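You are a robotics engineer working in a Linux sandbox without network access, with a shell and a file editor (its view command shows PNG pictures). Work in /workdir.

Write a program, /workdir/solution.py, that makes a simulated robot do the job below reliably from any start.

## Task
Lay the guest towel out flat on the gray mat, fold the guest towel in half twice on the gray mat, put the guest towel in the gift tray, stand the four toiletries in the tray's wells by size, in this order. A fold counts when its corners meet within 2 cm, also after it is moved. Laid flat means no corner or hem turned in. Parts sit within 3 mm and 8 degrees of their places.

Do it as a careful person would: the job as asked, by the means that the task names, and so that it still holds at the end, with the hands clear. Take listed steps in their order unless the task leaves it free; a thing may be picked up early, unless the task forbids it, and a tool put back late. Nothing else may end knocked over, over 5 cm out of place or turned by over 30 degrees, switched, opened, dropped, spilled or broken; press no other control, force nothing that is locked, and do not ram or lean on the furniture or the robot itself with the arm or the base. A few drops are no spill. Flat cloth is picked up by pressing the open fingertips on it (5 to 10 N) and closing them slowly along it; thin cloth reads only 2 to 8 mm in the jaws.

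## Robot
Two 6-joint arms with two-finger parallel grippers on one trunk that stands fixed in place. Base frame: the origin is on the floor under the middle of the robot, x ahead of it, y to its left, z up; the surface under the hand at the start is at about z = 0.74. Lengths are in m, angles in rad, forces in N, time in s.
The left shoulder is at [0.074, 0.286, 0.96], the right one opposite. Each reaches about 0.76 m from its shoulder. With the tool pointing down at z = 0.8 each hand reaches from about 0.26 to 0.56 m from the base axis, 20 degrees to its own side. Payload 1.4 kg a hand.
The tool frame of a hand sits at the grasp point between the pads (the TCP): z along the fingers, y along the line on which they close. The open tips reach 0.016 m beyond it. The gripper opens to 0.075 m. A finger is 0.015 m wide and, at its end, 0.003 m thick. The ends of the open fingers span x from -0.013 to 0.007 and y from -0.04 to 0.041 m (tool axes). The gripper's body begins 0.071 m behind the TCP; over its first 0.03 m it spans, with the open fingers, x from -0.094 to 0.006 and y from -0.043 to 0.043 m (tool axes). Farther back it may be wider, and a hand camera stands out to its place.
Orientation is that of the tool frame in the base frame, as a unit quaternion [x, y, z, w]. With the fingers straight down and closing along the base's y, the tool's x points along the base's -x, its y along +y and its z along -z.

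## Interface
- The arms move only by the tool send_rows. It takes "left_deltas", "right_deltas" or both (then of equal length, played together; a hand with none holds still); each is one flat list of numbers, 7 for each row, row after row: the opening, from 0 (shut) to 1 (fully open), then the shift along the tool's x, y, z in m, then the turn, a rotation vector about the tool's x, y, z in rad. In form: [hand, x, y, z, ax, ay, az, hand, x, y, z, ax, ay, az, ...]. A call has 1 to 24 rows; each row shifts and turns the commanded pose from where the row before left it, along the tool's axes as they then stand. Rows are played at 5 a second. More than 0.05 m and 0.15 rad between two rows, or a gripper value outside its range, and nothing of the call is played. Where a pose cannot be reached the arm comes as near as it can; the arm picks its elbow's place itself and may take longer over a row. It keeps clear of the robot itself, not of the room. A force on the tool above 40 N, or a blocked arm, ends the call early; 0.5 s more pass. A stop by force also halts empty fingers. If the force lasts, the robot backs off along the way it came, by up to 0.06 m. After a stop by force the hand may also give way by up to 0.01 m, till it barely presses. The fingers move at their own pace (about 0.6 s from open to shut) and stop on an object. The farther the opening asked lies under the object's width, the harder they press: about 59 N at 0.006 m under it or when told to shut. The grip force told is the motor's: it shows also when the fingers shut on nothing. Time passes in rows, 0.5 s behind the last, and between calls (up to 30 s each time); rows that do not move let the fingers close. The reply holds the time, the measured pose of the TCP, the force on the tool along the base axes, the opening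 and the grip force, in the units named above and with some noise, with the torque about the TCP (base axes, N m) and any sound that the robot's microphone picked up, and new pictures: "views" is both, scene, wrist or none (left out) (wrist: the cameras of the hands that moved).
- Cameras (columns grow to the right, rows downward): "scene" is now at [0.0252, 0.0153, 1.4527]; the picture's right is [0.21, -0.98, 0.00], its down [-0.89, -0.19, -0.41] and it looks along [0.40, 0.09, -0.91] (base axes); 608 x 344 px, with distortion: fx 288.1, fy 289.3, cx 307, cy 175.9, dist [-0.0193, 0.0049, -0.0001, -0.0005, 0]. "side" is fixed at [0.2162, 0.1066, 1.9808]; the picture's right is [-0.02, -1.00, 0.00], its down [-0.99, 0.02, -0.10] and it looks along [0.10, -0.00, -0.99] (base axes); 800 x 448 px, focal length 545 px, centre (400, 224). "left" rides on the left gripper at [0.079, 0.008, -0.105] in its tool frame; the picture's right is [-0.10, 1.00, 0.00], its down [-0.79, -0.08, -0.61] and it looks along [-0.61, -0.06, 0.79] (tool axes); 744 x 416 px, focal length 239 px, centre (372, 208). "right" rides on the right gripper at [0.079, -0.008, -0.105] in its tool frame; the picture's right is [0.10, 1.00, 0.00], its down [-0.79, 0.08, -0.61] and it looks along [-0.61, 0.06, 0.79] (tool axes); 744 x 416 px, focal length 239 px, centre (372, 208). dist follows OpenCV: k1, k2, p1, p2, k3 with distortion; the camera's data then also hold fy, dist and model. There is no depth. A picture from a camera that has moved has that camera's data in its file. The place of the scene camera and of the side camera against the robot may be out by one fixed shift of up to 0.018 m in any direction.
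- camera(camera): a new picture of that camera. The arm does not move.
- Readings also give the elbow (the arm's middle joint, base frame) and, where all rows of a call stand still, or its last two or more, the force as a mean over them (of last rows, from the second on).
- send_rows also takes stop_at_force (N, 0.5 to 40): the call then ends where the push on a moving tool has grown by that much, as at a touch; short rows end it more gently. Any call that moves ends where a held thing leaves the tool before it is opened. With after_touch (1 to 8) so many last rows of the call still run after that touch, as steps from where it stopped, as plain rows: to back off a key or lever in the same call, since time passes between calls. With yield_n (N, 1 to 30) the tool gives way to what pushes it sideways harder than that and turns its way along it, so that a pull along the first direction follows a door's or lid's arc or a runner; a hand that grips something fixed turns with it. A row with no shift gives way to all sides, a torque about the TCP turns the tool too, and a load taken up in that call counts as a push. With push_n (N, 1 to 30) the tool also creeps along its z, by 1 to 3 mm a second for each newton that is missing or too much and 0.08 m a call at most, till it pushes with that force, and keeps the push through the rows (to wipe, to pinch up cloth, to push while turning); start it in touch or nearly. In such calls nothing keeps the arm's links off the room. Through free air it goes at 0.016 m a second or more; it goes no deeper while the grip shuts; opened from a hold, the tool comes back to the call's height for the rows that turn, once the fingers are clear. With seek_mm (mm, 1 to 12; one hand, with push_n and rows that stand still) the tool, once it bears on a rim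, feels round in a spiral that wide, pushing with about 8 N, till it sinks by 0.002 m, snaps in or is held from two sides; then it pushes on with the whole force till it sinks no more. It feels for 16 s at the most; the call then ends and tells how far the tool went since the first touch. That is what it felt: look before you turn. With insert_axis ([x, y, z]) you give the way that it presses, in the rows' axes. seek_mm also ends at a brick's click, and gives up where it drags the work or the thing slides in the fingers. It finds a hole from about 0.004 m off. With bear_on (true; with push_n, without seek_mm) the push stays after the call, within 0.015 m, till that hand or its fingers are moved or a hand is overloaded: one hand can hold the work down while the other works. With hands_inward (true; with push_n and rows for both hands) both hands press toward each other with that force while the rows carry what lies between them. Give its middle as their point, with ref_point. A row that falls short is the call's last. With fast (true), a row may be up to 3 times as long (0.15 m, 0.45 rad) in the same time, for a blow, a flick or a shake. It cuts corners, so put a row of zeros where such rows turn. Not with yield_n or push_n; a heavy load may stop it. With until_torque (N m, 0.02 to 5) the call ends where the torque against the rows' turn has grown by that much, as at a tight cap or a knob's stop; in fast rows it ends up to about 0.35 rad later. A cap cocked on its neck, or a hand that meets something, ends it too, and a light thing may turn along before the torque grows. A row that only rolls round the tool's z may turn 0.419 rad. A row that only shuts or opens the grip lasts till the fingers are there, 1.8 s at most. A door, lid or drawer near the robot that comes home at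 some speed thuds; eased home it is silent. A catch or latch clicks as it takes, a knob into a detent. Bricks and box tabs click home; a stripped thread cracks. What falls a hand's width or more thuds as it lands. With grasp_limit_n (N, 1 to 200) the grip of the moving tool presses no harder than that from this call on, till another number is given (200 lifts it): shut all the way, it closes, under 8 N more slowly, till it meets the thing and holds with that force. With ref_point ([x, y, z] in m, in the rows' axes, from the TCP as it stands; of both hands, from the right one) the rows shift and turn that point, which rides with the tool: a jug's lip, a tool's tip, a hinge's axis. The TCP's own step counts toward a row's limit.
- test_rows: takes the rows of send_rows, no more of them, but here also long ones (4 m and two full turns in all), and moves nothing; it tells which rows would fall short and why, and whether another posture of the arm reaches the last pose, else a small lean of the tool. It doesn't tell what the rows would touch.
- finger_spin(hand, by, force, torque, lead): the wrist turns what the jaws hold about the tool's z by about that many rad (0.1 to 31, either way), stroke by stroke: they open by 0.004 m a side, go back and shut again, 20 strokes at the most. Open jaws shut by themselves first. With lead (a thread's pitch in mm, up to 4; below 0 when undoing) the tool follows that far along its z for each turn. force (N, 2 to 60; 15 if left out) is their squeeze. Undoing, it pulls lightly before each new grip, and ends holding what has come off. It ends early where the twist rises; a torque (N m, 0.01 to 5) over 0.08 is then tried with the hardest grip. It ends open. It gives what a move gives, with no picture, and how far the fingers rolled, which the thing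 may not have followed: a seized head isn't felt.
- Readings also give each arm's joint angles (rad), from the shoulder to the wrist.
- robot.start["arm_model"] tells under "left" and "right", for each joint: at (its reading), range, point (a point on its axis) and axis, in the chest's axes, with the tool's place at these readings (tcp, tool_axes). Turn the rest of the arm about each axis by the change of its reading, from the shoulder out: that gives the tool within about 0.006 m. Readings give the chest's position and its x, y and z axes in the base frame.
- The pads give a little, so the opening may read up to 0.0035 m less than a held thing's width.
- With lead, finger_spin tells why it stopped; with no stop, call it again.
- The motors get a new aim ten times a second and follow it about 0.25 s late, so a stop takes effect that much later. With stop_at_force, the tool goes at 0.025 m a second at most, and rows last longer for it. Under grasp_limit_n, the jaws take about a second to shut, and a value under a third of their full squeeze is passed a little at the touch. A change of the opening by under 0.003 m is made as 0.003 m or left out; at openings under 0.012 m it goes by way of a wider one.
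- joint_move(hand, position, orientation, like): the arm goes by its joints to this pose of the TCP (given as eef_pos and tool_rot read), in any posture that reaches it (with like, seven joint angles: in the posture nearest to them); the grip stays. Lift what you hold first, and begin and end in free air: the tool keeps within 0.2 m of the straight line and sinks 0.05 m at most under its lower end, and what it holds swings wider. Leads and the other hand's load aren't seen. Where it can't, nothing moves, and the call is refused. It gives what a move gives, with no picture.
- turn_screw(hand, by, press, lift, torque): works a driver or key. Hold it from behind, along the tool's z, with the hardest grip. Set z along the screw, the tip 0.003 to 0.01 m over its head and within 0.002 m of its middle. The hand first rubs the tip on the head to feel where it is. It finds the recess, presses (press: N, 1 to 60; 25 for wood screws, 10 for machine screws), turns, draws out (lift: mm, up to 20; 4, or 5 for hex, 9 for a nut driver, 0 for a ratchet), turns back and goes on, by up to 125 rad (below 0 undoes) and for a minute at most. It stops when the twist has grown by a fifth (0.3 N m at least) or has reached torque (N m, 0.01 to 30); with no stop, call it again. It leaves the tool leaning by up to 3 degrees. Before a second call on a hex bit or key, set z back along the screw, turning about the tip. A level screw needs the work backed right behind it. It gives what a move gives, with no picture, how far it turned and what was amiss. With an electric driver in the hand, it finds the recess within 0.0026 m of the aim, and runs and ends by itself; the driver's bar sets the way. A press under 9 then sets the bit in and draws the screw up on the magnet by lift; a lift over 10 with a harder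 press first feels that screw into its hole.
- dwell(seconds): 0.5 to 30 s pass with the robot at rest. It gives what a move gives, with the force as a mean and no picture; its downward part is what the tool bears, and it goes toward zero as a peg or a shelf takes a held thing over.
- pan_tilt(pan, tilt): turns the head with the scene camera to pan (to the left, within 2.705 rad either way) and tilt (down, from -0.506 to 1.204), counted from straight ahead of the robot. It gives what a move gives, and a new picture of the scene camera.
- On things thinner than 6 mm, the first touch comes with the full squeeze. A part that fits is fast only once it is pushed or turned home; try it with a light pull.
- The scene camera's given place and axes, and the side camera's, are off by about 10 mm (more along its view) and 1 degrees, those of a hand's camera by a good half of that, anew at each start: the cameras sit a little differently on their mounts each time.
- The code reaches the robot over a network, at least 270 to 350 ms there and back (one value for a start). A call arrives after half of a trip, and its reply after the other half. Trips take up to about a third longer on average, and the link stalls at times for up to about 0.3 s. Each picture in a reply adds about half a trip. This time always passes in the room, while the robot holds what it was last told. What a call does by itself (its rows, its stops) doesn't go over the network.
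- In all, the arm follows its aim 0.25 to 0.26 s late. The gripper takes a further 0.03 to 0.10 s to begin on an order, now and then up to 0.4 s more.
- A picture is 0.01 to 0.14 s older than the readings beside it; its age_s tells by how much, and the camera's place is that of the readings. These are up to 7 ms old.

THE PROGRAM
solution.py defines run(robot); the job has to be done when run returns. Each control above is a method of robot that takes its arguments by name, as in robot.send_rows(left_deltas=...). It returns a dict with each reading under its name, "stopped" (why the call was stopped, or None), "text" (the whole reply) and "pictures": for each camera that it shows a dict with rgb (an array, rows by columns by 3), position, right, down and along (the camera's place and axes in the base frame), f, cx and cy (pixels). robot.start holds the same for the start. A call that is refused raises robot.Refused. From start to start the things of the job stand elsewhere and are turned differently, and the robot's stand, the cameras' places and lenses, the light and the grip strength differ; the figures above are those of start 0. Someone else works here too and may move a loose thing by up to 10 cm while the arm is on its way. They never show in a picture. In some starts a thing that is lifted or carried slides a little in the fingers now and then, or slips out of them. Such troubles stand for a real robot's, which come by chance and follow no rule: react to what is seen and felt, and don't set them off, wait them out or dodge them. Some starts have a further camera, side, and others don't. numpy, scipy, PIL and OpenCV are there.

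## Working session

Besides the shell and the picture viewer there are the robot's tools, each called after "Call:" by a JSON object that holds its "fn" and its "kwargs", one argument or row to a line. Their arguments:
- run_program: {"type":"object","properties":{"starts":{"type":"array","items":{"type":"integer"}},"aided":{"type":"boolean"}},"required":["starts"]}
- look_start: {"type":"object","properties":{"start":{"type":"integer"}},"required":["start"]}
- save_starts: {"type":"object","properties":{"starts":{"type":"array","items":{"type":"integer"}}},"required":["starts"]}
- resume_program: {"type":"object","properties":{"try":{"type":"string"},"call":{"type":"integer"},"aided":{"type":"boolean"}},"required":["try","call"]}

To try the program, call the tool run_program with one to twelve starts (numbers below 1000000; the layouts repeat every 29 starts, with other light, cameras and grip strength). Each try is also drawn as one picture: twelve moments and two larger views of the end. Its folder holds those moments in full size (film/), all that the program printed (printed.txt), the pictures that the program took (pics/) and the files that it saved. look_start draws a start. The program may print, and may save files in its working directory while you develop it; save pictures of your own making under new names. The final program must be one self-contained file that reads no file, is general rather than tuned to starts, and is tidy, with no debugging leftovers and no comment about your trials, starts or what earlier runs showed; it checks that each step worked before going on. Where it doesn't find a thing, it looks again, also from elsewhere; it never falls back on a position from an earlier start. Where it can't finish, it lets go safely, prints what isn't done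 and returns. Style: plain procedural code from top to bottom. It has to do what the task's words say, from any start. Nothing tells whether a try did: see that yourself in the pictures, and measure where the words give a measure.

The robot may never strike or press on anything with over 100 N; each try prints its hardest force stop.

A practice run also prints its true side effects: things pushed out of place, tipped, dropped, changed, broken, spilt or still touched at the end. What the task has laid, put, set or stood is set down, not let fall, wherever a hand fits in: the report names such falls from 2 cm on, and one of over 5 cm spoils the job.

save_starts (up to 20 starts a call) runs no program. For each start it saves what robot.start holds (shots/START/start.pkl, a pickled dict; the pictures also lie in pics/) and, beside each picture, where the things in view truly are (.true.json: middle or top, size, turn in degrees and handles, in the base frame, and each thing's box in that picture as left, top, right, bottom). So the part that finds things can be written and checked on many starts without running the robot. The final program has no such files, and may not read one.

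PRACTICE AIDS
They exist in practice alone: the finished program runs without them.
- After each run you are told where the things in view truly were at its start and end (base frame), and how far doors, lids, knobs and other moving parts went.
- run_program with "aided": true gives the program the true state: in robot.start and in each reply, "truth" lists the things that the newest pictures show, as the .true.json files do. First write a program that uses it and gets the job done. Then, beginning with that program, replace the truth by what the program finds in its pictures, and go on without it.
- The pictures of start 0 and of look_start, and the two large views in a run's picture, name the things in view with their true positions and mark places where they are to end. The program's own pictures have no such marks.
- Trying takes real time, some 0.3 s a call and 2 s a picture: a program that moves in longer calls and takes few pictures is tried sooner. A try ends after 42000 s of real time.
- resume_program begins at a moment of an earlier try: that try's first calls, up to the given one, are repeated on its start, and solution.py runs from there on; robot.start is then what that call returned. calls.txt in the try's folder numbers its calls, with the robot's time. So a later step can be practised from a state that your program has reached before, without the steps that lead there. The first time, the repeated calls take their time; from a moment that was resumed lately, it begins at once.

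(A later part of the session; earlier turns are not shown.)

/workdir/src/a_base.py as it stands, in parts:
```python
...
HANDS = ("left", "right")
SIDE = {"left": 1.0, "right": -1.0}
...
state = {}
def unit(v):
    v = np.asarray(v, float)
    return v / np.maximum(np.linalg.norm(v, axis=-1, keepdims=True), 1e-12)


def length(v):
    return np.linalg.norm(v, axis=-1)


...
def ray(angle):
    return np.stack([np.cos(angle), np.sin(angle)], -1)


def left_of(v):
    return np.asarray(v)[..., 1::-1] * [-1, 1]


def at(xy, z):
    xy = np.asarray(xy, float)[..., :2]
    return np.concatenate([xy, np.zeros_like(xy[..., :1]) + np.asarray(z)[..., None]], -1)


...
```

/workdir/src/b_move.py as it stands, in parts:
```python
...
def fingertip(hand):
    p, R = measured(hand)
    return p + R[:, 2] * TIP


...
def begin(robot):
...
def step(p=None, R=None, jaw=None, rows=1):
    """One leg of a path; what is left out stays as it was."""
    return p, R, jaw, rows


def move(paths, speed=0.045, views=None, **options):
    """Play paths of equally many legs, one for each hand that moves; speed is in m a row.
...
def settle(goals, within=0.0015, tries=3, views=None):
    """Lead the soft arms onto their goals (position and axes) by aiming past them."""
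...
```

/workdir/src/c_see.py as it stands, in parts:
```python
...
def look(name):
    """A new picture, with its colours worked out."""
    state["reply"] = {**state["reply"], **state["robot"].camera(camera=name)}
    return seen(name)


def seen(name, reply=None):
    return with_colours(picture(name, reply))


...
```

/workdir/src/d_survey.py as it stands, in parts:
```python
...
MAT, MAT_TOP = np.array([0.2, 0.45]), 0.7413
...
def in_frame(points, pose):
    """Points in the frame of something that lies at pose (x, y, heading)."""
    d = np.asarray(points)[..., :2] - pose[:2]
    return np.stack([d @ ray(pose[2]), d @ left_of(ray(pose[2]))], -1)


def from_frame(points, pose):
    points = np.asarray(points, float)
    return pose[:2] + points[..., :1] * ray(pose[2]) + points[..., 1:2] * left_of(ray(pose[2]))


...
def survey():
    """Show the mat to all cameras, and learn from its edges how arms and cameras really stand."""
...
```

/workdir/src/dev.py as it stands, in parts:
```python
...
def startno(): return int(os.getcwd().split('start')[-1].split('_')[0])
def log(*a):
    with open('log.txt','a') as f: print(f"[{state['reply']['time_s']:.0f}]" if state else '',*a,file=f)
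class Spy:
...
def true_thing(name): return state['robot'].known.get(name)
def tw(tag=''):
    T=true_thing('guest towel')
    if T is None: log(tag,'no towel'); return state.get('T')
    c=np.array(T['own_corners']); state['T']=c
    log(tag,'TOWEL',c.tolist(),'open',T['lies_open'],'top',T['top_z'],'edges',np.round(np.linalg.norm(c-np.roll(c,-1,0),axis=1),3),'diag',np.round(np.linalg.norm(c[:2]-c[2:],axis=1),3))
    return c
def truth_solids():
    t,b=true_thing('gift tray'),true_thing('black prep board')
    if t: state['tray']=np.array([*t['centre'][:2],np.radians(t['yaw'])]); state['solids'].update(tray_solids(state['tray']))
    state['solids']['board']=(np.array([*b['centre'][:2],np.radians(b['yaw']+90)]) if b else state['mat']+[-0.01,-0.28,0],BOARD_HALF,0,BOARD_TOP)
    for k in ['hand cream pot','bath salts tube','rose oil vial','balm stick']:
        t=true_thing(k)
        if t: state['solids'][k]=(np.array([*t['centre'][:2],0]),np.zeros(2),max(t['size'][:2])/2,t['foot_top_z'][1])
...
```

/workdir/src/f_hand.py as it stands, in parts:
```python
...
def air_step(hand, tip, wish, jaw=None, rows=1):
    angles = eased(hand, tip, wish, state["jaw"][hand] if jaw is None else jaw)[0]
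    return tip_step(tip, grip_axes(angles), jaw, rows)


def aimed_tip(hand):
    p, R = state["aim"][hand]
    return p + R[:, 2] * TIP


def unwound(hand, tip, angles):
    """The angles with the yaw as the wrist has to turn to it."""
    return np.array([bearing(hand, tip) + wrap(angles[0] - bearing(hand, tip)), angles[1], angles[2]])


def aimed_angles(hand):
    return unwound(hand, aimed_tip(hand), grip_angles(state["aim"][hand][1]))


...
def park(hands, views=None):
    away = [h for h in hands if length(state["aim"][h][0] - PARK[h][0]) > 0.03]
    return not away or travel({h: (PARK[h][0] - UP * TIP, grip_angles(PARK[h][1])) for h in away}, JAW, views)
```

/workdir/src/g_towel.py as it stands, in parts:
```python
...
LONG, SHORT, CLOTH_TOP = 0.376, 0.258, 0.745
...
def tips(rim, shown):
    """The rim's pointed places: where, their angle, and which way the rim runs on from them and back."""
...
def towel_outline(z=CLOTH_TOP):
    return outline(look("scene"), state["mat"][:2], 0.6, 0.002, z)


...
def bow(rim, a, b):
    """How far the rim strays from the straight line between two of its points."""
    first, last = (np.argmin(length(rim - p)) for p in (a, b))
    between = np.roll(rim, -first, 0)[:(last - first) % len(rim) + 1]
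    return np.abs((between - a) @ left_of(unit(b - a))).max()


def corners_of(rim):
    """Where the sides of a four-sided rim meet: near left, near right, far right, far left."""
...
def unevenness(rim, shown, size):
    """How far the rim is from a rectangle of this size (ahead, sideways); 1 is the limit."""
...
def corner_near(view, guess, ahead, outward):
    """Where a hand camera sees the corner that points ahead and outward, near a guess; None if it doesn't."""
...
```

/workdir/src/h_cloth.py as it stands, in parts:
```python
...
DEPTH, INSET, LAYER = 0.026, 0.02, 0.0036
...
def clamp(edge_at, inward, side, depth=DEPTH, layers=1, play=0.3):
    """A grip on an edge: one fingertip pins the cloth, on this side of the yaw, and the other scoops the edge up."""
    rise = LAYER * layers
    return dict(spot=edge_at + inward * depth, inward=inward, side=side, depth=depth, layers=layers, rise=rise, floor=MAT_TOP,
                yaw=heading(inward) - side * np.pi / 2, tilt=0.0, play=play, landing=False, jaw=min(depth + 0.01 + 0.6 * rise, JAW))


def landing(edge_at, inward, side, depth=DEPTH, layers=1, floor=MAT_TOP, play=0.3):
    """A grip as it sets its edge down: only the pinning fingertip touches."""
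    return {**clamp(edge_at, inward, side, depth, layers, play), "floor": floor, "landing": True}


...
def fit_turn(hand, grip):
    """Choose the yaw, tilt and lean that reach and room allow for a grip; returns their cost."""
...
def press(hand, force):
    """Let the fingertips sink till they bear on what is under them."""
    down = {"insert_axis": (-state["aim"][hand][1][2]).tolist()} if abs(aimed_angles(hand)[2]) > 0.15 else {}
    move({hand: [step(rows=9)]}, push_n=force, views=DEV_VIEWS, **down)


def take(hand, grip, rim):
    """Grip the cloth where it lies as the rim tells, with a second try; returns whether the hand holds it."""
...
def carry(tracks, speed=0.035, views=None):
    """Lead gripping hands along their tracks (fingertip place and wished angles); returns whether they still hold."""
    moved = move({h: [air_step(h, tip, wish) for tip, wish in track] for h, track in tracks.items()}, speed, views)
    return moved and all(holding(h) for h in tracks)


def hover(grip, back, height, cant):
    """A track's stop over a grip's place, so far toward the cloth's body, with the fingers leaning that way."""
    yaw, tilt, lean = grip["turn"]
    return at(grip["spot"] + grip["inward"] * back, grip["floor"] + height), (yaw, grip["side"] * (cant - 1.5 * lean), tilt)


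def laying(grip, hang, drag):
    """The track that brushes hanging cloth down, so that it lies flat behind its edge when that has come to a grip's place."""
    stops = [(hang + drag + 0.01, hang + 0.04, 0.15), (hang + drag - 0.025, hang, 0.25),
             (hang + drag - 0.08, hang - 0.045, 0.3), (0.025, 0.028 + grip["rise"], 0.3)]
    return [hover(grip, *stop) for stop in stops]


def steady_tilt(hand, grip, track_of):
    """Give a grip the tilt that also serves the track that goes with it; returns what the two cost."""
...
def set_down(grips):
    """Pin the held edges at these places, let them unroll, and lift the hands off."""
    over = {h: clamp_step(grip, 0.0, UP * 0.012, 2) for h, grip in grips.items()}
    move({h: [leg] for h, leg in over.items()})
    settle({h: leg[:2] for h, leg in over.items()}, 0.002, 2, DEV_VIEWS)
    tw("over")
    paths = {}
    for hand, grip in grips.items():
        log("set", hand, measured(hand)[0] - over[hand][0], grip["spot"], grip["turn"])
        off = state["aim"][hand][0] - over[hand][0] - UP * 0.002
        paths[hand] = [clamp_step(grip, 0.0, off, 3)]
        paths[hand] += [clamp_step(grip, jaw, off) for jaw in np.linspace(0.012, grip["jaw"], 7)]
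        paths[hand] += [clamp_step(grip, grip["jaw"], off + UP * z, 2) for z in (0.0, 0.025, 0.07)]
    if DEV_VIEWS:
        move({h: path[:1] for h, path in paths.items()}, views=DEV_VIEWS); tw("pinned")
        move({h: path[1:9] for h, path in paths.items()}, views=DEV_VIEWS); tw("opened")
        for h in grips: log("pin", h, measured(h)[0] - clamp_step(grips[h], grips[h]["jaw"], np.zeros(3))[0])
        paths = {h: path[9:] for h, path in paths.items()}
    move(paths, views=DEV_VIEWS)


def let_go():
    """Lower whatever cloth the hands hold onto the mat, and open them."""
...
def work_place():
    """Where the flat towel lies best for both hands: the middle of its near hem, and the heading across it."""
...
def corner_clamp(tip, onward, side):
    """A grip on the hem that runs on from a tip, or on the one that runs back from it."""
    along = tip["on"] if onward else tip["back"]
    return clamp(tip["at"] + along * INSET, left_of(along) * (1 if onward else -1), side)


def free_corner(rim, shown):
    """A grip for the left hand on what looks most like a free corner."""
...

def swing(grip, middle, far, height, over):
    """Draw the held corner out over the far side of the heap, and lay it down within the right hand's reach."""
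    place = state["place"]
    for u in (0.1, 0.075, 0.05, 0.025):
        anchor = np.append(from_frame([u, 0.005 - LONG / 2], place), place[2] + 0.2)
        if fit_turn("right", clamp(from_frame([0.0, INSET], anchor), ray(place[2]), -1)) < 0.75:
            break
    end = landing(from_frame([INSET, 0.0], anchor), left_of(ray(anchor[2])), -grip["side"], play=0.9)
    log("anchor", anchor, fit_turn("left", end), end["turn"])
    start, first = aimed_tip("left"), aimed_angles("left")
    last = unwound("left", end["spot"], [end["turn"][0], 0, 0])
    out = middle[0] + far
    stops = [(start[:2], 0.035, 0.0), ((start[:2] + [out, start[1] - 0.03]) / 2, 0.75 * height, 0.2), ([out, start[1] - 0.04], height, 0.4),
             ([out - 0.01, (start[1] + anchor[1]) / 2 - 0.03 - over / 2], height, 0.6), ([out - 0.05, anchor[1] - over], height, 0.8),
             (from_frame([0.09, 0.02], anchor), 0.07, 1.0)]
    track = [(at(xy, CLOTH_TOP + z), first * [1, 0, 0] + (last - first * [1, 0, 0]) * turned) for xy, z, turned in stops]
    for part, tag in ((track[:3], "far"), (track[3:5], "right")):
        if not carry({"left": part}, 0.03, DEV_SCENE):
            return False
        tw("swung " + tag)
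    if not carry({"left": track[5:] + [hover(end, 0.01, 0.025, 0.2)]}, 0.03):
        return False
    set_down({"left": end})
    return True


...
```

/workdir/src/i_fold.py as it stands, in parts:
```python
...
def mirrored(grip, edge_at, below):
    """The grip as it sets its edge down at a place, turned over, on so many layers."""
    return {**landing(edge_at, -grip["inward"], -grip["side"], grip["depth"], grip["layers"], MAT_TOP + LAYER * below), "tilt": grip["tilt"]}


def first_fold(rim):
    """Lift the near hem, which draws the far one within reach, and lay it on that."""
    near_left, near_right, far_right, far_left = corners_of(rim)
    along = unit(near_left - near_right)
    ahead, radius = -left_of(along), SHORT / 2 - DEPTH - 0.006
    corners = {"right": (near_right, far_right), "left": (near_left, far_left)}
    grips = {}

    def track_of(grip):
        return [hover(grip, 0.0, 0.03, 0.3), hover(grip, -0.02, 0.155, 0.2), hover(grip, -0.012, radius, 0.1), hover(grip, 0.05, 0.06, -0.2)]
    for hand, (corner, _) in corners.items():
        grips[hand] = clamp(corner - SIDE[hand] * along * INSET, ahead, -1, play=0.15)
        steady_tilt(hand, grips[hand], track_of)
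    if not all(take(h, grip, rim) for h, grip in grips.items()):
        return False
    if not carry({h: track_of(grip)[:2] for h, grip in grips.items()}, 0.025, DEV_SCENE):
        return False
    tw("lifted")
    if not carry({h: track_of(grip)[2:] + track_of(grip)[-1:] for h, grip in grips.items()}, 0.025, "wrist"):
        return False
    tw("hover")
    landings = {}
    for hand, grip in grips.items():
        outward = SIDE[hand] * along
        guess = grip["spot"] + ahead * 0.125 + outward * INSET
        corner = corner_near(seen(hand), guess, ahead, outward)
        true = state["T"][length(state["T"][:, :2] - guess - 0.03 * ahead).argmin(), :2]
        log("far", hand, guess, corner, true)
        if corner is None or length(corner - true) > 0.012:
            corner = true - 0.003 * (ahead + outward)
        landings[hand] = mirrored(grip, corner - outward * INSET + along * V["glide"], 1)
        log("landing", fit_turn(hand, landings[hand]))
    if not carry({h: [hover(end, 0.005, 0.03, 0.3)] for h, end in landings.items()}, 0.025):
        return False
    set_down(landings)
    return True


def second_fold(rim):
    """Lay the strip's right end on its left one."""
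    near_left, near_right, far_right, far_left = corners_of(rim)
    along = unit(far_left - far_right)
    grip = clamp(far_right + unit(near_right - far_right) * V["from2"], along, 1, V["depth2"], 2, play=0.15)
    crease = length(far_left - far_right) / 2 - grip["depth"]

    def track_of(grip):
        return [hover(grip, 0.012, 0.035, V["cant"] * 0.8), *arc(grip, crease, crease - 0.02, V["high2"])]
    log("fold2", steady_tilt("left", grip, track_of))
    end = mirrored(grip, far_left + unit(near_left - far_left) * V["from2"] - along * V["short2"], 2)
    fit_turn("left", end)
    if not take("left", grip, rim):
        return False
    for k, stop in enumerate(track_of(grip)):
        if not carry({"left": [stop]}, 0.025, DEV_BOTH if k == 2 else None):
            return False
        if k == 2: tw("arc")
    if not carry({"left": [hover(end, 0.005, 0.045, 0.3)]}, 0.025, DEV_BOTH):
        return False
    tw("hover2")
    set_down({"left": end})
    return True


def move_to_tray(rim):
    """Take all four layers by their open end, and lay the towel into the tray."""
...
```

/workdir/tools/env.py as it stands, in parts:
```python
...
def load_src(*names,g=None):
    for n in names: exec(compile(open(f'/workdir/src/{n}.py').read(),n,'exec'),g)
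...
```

```bash
cd /workdir; cp src/h_cloth.py src/old/h_cloth_017.py; cp src/i_fold.py src/old/i_fold_017.py; python3 - <<'E'
import re
s=open('src/h_cloth.py').read()
a=s.index('def swing(')
s=s[:a]+'''def swing(grip, middle, low):
    """Open the heap by the held corner, which ends within the right hand's reach.

    Low, the corner peels the heap open over its far side; otherwise the towel is hung up and trailed out."""
    place = state["place"]
    for u in (0.1, 0.075, 0.05, 0.025):
        anchor = np.append(from_frame([u, 0.005 - LONG / 2], place), place[2] + 0.2)
        if fit_turn("right", clamp(from_frame([0.0, INSET], anchor), ray(place[2]), -1)) < 0.75:
            break
    end = landing(from_frame([INSET, 0.0], anchor), left_of(ray(anchor[2])), -grip["side"], play=0.9)
    log("anchor", anchor, fit_turn("left", end), end["turn"])
    start, first = aimed_tip("left")[:2], aimed_angles("left") * [1, 0, 0]
    last = unwound("left", end["spot"], [end["turn"][0], 0, 0])
    if low:
        out, height = middle[0] + V["far"], V["height"]
        stops = [((start + [out, start[1] - 0.03]) / 2, 0.75 * height, 0.2), ([out, start[1] - 0.04], height, 0.4),
                 ([out - 0.01, (start[1] + anchor[1]) / 2 - 0.03], height, 0.6), ([out - 0.05, anchor[1]], height, 0.8),
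                 (from_frame([0.09, 0.02], anchor), 0.07, 1.0)]
    else:
        top = from_frame([0.12, LONG / 2 + 0.06], place)
        stops = [(middle, 0.2, 0.2), ((middle + top) / 2, 0.36, 0.6), (top, 0.4, 1.0)]
        stops += [(top + (end["spot"] - top) * run, z, 1.0) for run, z in ((0.05, 0.36), (0.2, 0.29), (0.5, 0.17), (0.8, 0.07))]
    track = [(at(xy, CLOTH_TOP + z), first + (last - first) * turned) for xy, z, turned in [(start, 0.035, 0.0)] + stops]
    if not carry({"left": track + [hover(end, 0.01, 0.025, 0.2)]}, 0.03):
        return False
    set_down({"left": end})
    return True


def hem_pairs(rim, shown):
    """Pairs of the rim's tips, in the rim's order, each with a doubt that they end a long hem."""
    found, pairs = tips(rim, shown), []

    def run(a, b):
        return (b["index"] - a["index"]) % len(rim) * 0.002

    def short_hem(a, b):
        square = max(a["angle"], b["angle"]) < 1.95
        return square and 0.2 < length(b["at"] - a["at"]) < SHORT + 0.01 and 0.225 < run(a, b) < SHORT + 0.028 and bow(rim, a["at"], b["at"]) < 0.03
    for a in found:
        for b in found:
            chord = b["at"] - a["at"]
            if 0.14 < length(chord) < LONG + 0.07 and run(a, b) < 0.5 and not short_hem(a, b):
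                beside = any(short_hem(c, a) or short_hem(b, c) for c in found)
                doubt = 4 * sum(max(tip["angle"] - 1.85, 0) for tip in (a, b)) - 0.7 * beside
                doubt += (6 if beside else 20) * max(0.3 - run(a, b), 0) + 12 * max(run(a, b) - 0.41, 0) + 15 * max(length(chord) - LONG, 0)
                doubt += 4 * (1 - max(a["on"] @ unit(chord), -b["back"] @ unit(chord)))
                doubt += sum(2 * max(2 - c["angle"], 0) for c in found if 0 < run(a, c) < run(a, b))
                pairs.append((doubt, a, b))
    return sorted(pairs, key=lambda pair: pair[0])


def long_hem(rim, shown):
    """Grips for both hands on what looks like the corners of a long hem, or None."""
    for doubt, a, b in hem_pairs(rim, shown)[:4]:
        near = b["at"][1] < a["at"][1]
        grips = {"right": corner_clamp(b if near else a, not near, -1 if near else 1),
                 "left": corner_clamp(a if near else b, near, -1 if near else 1)}
        cost = sum(fit_turn(h, grip) for h, grip in grips.items())
        true = [length(state["T"][:, :2] - tip["at"]) for tip in (a, b)]
        log("pair", "".join("ABCD"[d.argmin()] if d.min() < 0.02 else "-" for d in true), round(doubt, 2), round(cost, 2), length(a["at"] - b["at"]))
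        if doubt < 1.0 and cost < 10 and length(grips["left"]["spot"] - grips["right"]["spot"]) > 0.16:
            return grips
    return None


def spread(held, mode):
    """With a long hem in both hands: hang the towel, and lay it down toward the robot."""
    place, hang, span = state["place"], SHORT - DEPTH, LONG - 2 * INSET - 0.002
    lifts, wishes = {}, {}
    for hand, grip in held.items():
        start, first = aimed_tip(hand), aimed_angles(hand) * [1, 0, 1]
        top, wishes[hand] = from_frame([0.1, SIDE[hand] * (span / 2 - 0.004)], place), np.array([place[2] + np.pi / 2, 0, first[2]])
        lifts[hand] = [(at(start[:2] + (top - start[:2]) * run - grip["inward"] * back, MAT_TOP + z), first + (wishes[hand] - first) * run)
                       for run, back, z in ((0.0, 0.01, 0.025), (0.4, 0.035, 0.07), (0.8, 0.02, 0.18), (1, 0.0, 0.29))]

    def hung(u, left, right, apart, shift=0.0):
        spots = {"left": (apart - span / 2 - shift, left), "right": (-span / 2 - shift, right)}
        return {h: [(at(from_frame([u, v], place), MAT_TOP + z), wishes[h])] for h, (v, z) in spots.items()}

    def joined(*parts):
        return {h: sum((part[h] for part in parts), []) for h in HANDS}
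    if mode == 0:
        if not carry(joined({h: lift[:2] for h, lift in lifts.items()}, hung(0.1, 0.09, 0.2, 0.27), hung(0.1, 0.15, 0.37, 0.245, 0.03)), 0.035):
            return False
        move({h: [step(rows=4)] for h in HANDS}, views=DEV_SCENE); tw("seesaw")
        lifts = joined(hung(0.1, 0.25, 0.33, 0.31), hung(0.1, 0.29, 0.29, span - 0.008))
    if not carry(lifts, 0.035, DEV_SCENE):
        return False
    tw("hung1")
    apart = length(fingertip("left") - fingertip("right"))
    log("apart", apart, [state["reply"][h + "_ft_force"] for h in HANDS])
    span = span if apart > span - 0.016 else apart
    if mode == 1:
        sway = [hung(u, 0.31, 0.31, span - 0.008) for u in (0.06, 0.15, 0.05, 0.15, 0.05, 0.15, 0.05, 0.1)]
        move({h: [air_step(h, *stop[h][0], rows=2) for stop in sway] + [step(rows=6)] for h in HANDS}, 0.07, DEV_SCENE); tw("shaken")
    if mode == 2:
        carry(hung(0.1, 0.19, 0.41, 0.245, 0.04), 0.035)
        move({h: [step(rows=4)] for h in HANDS}, views=DEV_SCENE); tw("seesaw")
        carry(joined(hung(0.1, 0.26, 0.34, 0.31), hung(0.1, 0.29, 0.29, span - 0.008)), 0.035)
    if mode == 3:
        sway = [hung(0.1, z, z, 0.245) for z in (0.33, 0.4, 0.3, 0.4, 0.3, 0.4, 0.3)]
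        move({h: [air_step(h, *stop[h][0]) for stop in sway] + [step(rows=3)] for h in HANDS}, 0.11, DEV_SCENE); tw("shaken")
        carry(hung(0.1, 0.29, 0.29, span - 0.008), 0.025)
    grips = {h: landing(from_frame([0.0, SIDE[h] * span / 2], place), ray(place[2]), -1) for h in HANDS}
    for drag in (0.05, 0.035, 0.02, 0.005):
        costs = [steady_tilt(h, grip, lambda grip: laying(grip, hang, drag)) for h, grip in grips.items()]
        if max(costs) < 10:
            break
    log("spread", span, drag, costs, [g["turn"] for g in grips.values()])
    tracks = {h: laying(grip, hang, drag) for h, grip in grips.items()}
    if not carry({h: [((aimed_tip(h) + top) / 2, wish), (top, wish)] for h, ((top, wish), *_) in tracks.items()}, 0.035):
        return False
    move({h: [step(rows=3)] for h in HANDS}, views=DEV_SCENE)
    tw("hung2")
    if not carry(tracks, 0.028):
        return False
    set_down(grips)
    return True
'''
s=s.replace('''    if DEV_VIEWS:
        move({h: path[:1]''','''    if DEV_VIEWS and state.get("fine"):
        move({h: path[:1]''').replace('''    settle({h: leg[:2] for h, leg in over.items()}, 0.002, 2, DEV_VIEWS)
    tw("over")''','''    settle({h: leg[:2] for h, leg in over.items()}, 0.002, 2, DEV_VIEWS if state.get("fine") else None)
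    tw("over")''').replace('''    move(paths, views=DEV_VIEWS)


def let_go''','''    move(paths, views=DEV_VIEWS if state.get("fine") else None)


def let_go''').replace('push_n=force, views=DEV_VIEWS, **down','push_n=force, **down')
open('src/h_cloth.py','w').write(s)

s=open('src/i_fold.py').read()
a,b=s.index('def first_fold'),s.index('def second_fold')
s=s[:a]+'''def first_fold(rim):
    """Lift the near hem, which draws the far one within reach, and lay it on that."""
    near_left, near_right, far_right, far_left = corners_of(rim)
    along = unit(near_left - near_right)
    ahead, grips = -left_of(along), {}

    def track_of(grip):
        return [hover(grip, *stop) for stop in ((0.0, 0.03, 0.3), (-0.02, 0.155, 0.2), (0.0, 0.115, 0.0), (0.05, 0.09, -0.3))]
    for hand, corner in (("right", near_right), ("left", near_left)):
        grips[hand] = clamp(corner - SIDE[hand] * along * INSET, ahead, -1, play=0.15)
        steady_tilt(hand, grips[hand], track_of)
    if not all(take(h, grip, rim) for h, grip in grips.items()):
        return False
    tracks = {h: track_of(grip) for h, grip in grips.items()}
    corners = {h: grip["spot"] + ahead * 0.13 + SIDE[h] * along * INSET for h, grip in grips.items()}
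    for back, height in ((0.016, 0.05), (0.003, 0.025)):
        if not carry({h: track + track[-1:] for h, track in tracks.items()}, 0.025, "wrist"):
            return False
        tw("hover")
        landings = {}
        for hand, grip in grips.items():
            outward = SIDE[hand] * along
            corner = corner_near(seen(hand), corners[hand], ahead, outward)
            true = state["T"][[k for k in range(4) if state["T"][k, 2] < 0.752]]
            true = true[length(true[:, :2] - corners[hand]).argmin(), :2] if len(true) else corners[hand]
            log("far", hand, corners[hand], corner, true)
            corners[hand] = true - 0.003 * (ahead + outward) if corner is None or length(corner - true) > 0.012 else corner
            landings[hand] = mirrored(grip, corners[hand] - outward * INSET + along * V["glide"], 1)
            log("landing", fit_turn(hand, landings[hand]))
        tracks = {h: [hover(end, back, height, 0.3)] for h, end in landings.items()}
    if not carry(tracks, 0.025):
        return False
    set_down(landings)
    return True


'''+s[b:]
open('src/i_fold.py','w').write(s)
E
cat > src/x7.py <<'E'

DEV_VIEWS,DEV_SCENE,DEV_BOTH='wrist','scene','both'
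def run(robot):
    global V
    n=startno(); robot=Spy(robot); begin(robot); v=n//29%12
    V=dict(mode=v%4,far=(0.04,0.08,0.12)[v//4],height=0.10,
           glide=0.012,from2=(0.035,0.05,0.065)[v%3],from3=(0.04,0.06)[v//2%2],depth2=0.035,depth3=0.045,high2=(0.06,0.11)[v//6],cant=(0.5,0.8)[v//3%2],short2=0.0); log(V)
    ok=survey(); log('survey',ok,state.get('mat'),state.get('caltray'),true_thing('gift tray'))
    truth_solids()
    state['place']=work_place(); log('place',state['place'])
    flat=False; spreads=0; swings=0
    for attempt in range(7):
        park(HANDS); rim,shown=towel_outline(); tw(f'look{attempt}')
        uneven=unevenness(rim,shown,np.array([SHORT,LONG])); log('uneven',uneven); opened=true_thing('guest towel')['lies_open']
        if uneven.max()<1 or (opened>0.985 and spreads>1): flat=True; break
        if state['reply']['time_s']>190: break
        grips=long_hem(rim,shown) if attempt and spreads<3 else None
        if grips:
            if not(all(take(h,g,rim) for h,g in grips.items()) and spread(grips,(V['mode']+spreads)%4)): log('MISS'); let_go()
            spreads+=1
        else:
            grip=free_corner(rim,shown); spreads=0; swings+=1
            if not(grip and take('left',grip,rim) and swing(grip,rim.mean(0),swings==1)): log('MISS'); let_go()
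    if not flat: return
    log('FLAT'); state['fine']=True
    if not first_fold(rim): return log('MISS')
    park(HANDS); rim,shown=towel_outline(0.749); c=tw('fold1'); log('uneven',unevenness(rim,shown,np.array([SHORT/2,LONG])),corners_of(rim))
    if state['reply']['time_s']>240: return
    if not second_fold(rim): return log('MISS')
    park(HANDS); rim,shown=towel_outline(0.757); c=tw('fold2'); log('uneven',unevenness(rim,shown,np.array([SHORT/2,LONG/2])),corners_of(rim))
    if state['reply']['time_s']>240 or np.ptp(c[:,:2],axis=0).max()>0.05: return
    if not move_to_tray(rim): return log('MISS')
    park(HANDS); look('scene'); tw('moved'); log('tray',in_frame(state['T'],state['tray']))
E
cat > tmp/pairs2.py <<'E'
import sys; sys.path.insert(0,'/workdir/tools')
from env import *
load_src('a_base','b_move','c_see','d_survey','e_tray','f_hand','g_towel','h_cloth',g=globals())
D=pickle.load(open('tmp/rims2.pkl','rb')); import collections; C=collections.defaultdict(collections.Counter)
for o in D:
    if o['n']==8 or o['open']>0.93: continue
    P=hem_pairs(o['rim'],o['shown'])
    nm=lambda t:(lambda d:'ABCD'[d.argmin()] if d.min()<0.02 else '-')(length(o['proj']-t['at']))
    if o['run'].startswith('017') and (o['n']<30 or o['open']>0.8): print(o['run'],o['n'],[(nm(a)+nm(b),round(float(d),2)) for d,a,b in P[:4]])
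    if P:
        d,a,b=P[0]; k={'BC':'L','AD':'L','AB':'S','CD':'S','AC':'D','BD':'D'}.get(''.join(sorted(nm(a)+nm(b))),'-')
        C[np.floor(d*2)/2][k]+=1
for k in sorted(C): print(k,dict(C[k]))
E
python3 tmp/pairs2.py; cat tools/fake.py | head -70; cat tools/build.sh
```

```text
017_start106 27 [('BC', -0.08), ('-A', 0.34), ('C-', 0.92)]
017_start11 26 [('BC', -0.53), ('-A', 0.96), ('C-', 1.39), ('-B', 3.78)]
017_start11 52 [('BC', -0.7), ('C-', -0.31)]
017_start138 26 [('AC', 0.39), ('AB', 0.89), ('CA', 1.85), ('B-', 1.93)]
017_start171 25 [('BC', 0.04), ('AC', 0.94), ('-A', 1.25), ('C-', 2.47)]
017_start198 27 [('-A', 0.72), ('BC', 0.75), ('AC', 2.08), ('C-', 2.56)]
017_start213 27 [('AC', 0.75), ('AB', 2.03), ('C-', 2.07), ('BC', 2.1)]
017_start253 26 [('-A', 0.81), ('-A', 1.01), ('--', 1.13), ('B-', 2.35)]
017_start284 27 [('-A', 1.09), ('B-', 2.99)]
017_start318 27 [('B-', 0.64), ('AB', 1.07), ('-A', 1.88), ('-B', 1.94)]
017_start345 26 [('C-', -0.53), ('AC', -0.32), ('B-', 1.03)]
017_start43 27 [('BC', -0.55), ('-A', 0.99), ('C-', 1.44)]
017_start43 53 [('BC', -0.7), ('BC', -0.24), ('-A', 0.08), ('C-', 0.77)]
017_start75 25 [('BC', -0.49), ('-A', 1.23), ('C-', 1.84)]
-1.0 {'L': 19, '-': 7, 'D': 1}
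-0.5 {'L': 4, '-': 7, 'S': 1, 'D': 1}
0.0 {'-': 54, 'L': 25, 'D': 16, 'S': 1}
0.5 {'L': 5, '-': 30, 'D': 7}
1.0 {'L': 3, 'D': 2, 'S': 1, '-': 29}
1.5 {'-': 20, 'D': 4}
2.0 {'D': 1, '-': 5, 'L': 1}
2.5 {'-': 2, 'L': 1}
3.0 {'-': 1}
# offline smoke test: flat-shaded pictures, perfect arms, towel follows a script
import sys,pickle,numpy as np,os,json,importlib.util,cv2,copy,time
sys.path.insert(0,'/workdir/tools')
import viz
from scipy.spatial.transform import Rotation as Rot
class Fake:
    class Refused(Exception): pass
    def __init__(s,n,mod):
        s.start=pickle.load(open(f'/workdir/shots/{n%29}/start.pkl','rb')); s.m=mod; s.T=viz.truth(n)
        s.start['truth']=list(s.T.values()); s.r=dict(s.start); s.k=0; s.mount={}; s.releases=0; s.held=False; s.shut=False
        for h in('left','right'):
            p,R=s.pose(s.start,h); q=s.start['pictures'][h]; s.mount[h]=R.T@(np.array(q['position'])-p),R.T@np.column_stack([q['right'],q['down'],q['along']])
        s.head=dict(s.start['pictures']['scene']); s.mat=np.array(s.T['gray mat_top']['top'][:2])
    def pose(s,r,h): return np.array(r[h+'_eef_pos']),Rot.from_quat(r[h+'_tool_rot']).as_matrix()
    def towel(s):
        k=s.releases-1; m=s.m; f=lambda P:m.from_frame(np.array(P),m.state['place'])
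        if k<0:
            e=pickle.load(open('/workdir/tmp/rims.pkl','rb'))[0]; o=s.mat-[0.371,0.19]; return e[4][:,:2]+o,e[2][::3]+o
        if k==0: P=f([[0.1,0.12],[0.06,-0.18],[0.2,-0.1],[0.28,0.05],[0.2,0.14]]); return P[[3,0,1,2]],P
        if k==1 and s.held and s.r['left_eef_pos'][2]>0.79 and s.r['right_eef_pos'][2]>0.79 and s.r['left_grip_width']<0.01 and s.r['right_grip_width']<0.01: P=f([[0.02,0.188],[0.02,-0.188],[0.155,-0.188],[0.155,0.188]])
        elif k==1: P=f([[0,0.188],[0,-0.188],[0.258,-0.188],[0.258,0.188]])
        elif k==2: P=f([[0.02,0.188],[0.02,-0.188],[0.15,-0.188],[0.15,0.188]])
        else: P=f([[0.025,0.188],[0.025,0.005],[0.155,0.005],[0.155,0.188]])
        return P,P
    def render(s,name,r):
        q=dict(s.head if name=='scene' else s.start['pictures'][name])
        if name!='scene':
            p,R=s.pose(r,name); cp,cR=s.mount[name]; A=R@cR; q.update(position=p+R@cp,right=A[:,0],down=A[:,1],along=A[:,2])
        q={k:(np.array(v) if isinstance(v,list) else v) for k,v in q.items()}
        if q.get('dist') is None: q.pop('dist',None)
        im=np.zeros_like(q['rgb']); im[:]=(200,155,105)
        def poly(P,col):
            P=np.concatenate([np.linspace(a,b,20) for a,b in zip(P,np.roll(P,-1,0))]); uv=viz.proj(q,P)-0.5; uv=np.clip(uv[np.isfinite(uv).all(1)],-9000,9000)
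            if len(uv)>2: cv2.fillPoly(im,[np.round(uv*16).astype(np.int32)],col,cv2.LINE_AA,4)
        poly(viz.rect(s.mat,[0.4,0.9],0,0.7413)[::30],(150,150,150))
        b=s.T['black prep board']; poly(viz.rect(b['centre'],b['size'],b['yaw'],0.75)[::30],(70,70,72))
        b=s.T['gift tray']; poly(viz.rect(b['centre'],b['size'],b['yaw'],0.774)[::30],(105,80,70))
        P=s.towel()[1]; poly(np.c_[P,np.full(len(P),0.745)],(160,135,200))
        if name!='scene':
            for side in(1,-1):
                uv=viz.proj(q,p+s.m.finger_points(r[name+'_grip_width']+0.002,side)@R.T)-0.5; cv2.fillConvexPoly(im,cv2.convexHull(np.round(uv).astype(np.int32)),(35,35,35))
        q['rgb']=im; return q
    def done(s,r,cams):
        r['pictures']={c:s.render(c,r) for c in cams}; t=copy.deepcopy(s.start['truth'])
        for x in t:
            if x['name']=='guest towel': x['own_corners']=np.c_[s.towel()[0],np.full(4,0.743)].tolist(); x['lies_open']=1.0 if s.releases==2 else 0.4
        r['truth']=t; s.r=r; return r
    def pan_tilt(s,pan,tilt):
        a=np.array([np.cos(pan)*np.cos(tilt),np.sin(pan)*np.cos(tilt),-np.sin(tilt)]); r=np.array([np.sin(pan),-np.cos(pan),0])
        s.head.update(along=a,right=r,down=np.cross(a,r)); return s.done(dict(s.r),['scene'])
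    def camera(s,camera): return s.done(dict(s.r),[camera])
    def send_rows(s,**k):
        r=dict(s.r); lim=3 if k.get('fast') else 1; s.k+=1; hs=[h for h in('left','right') if h+'_deltas' in k]; r['stopped']=None; r['text']=''
        for h in hs:
            p,R=s.pose(r,h)
            rows=np.array(k[h+'_deltas']).reshape(-1,7); assert 1<=len(rows)<=24
            bad=9;room=9
            for row in rows:
                assert np.linalg.norm(row[1:4])<=0.05*lim+1e-9 and np.linalg.norm(row[4:])<=0.15*lim+1e-9
                p=p+R@row[1:4];R=R@Rot.from_rotvec(row[4:]).as_matrix()
                bad=min(bad,s.m.reach_margin(h,p,R)); room=min(room,s.m.clearance(p+s.m.hand_points(h,row[0]*0.075)@R.T).min())
            if bad<0 or room<0: print('  call',s.k,h,'margin',round(float(bad),3),'room',round(float(room),3),p.round(3),s.m.joint_angles(h,p,R)[0].round(1))
            if 'push_n' in k: p=p+R[:,2]*(0.7445-p[2]-0.016*R[2,2])/R[2,2]; s.held=True
            r[h+'_eef_pos']=p.tolist();r[h+'_tool_rot']=Rot.from_matrix(R).as_quat().tolist();r[h+'_grip_width']=max(0.005,row[0]*0.075)
        if s.held and 'push_n' not in k and row[0]>0.1 and all(r[h+'_grip_width']>0.01 for h in('left','right')) and s.shut: s.held=False; s.releases+=1
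        s.shut=any(r[h+'_grip_width']<0.01 for h in('left','right'))
        r['time_s']+=len(rows)*0.2+0.9
        return s.done(r,{'wrist':hs,'scene':['scene'],'both':hs+['scene']}.get(k.get('views'),[]))
for n in map(int,sys.argv[1:]):
    d=f'/workdir/tmp/fake_start{n}'; os.system(f'rm -rf {d}; mkdir -p {d}/pics'); os.chdir(d); t0=time.time()
#!/bin/bash
cd /workdir; cat $(for n in "$@"; do echo src/$n.py; done) > solution.py; python -m py_compile solution.py && wc -l solution.py
```

```bash
cd /workdir; tools/build.sh a_base b_move c_see d_survey e_tray f_hand g_towel h_cloth i_fold dev x7; sed -i 's/P=f(\[\[0.1,0.12\],\[0.06,-0.18\],\[0.2,-0.1\],\[0.28,0.05\],\[0.2,0.14\]\]); return P\[\[3,0,1,2\]\],P/P=f([[0.06,0.15],[0.06,-0.18],[0.3,-0.06],[0.31,0.15]]); return P[[3,0,1,2]],P/' tools/fake.py; (PAT='hem|pair|MISS|FLAT|spread|moved|fold' timeout 550 python3 tools/fake.py 2 41 2>&1 | cut -c1-170 | tail -40) & (PAT='hem|pair|MISS|FLAT|spread|moved|fold' timeout 550 python3 tools/fake.py 80 109 2>&1 | cut -c1-170 | tail -40); wait
```

```text
1471 solution.py
  call 52 right margin -0.011 room 0.025 [0.399 0.116 0.833] [ 0.9  1.3  0.2  1.4  1.6 -0.6]
80 ok sim 156 calls 69 real 8
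[36] pair BC -0.7 0.0 0.330006060550409
[67] spread 0.334 0.05 [np.float64(0.14400000000000002), np.float64(0.49946016451158404)] [array([1.571, 0.   , 0.   ]), array([1.571, 0.3  , 0.   ])]
[84] FLAT
[125] fold2 0.0
  call 51 right margin -0.011 room 0.025 [0.399 0.116 0.833] [ 0.9  1.3  0.2  1.4  1.6 -0.6]
109 ok sim 156 calls 68 real 7
[36] pair BC -0.7 0.0 0.330006060550409
[67] spread 0.334 0.05 [np.float64(0.14400000000000002), np.float64(0.49946016451158404)] [array([1.571, 0.   , 0.   ]), array([1.571, 0.3  , 0.   ])]
[84] FLAT
[125] fold2 0.0
2 ok sim 155 calls 68 real 8
[36] pair BC -0.7 0.2 0.3300000000000003
[65] spread 0.334 0.05 [np.float64(0.25), np.float64(0.6313530129942188)] [array([1.5698, 0.1   , 0.    ]), array([1.5698, 0.5   , 0.    ])]
[82] FLAT
[123] fold2 0.0
41 ok sim 155 calls 67 real 8
[35] pair BC -0.7 0.3 0.330006060550409
[66] spread 0.334 0.05 [np.float64(0.2669771560359221), np.float64(0.7363530129942188)] [array([1.5701, 0.1   , 0.    ]), array([1.5701, 0.65  , 0.    ])]
[83] FLAT
[124] fold2 0.0
```

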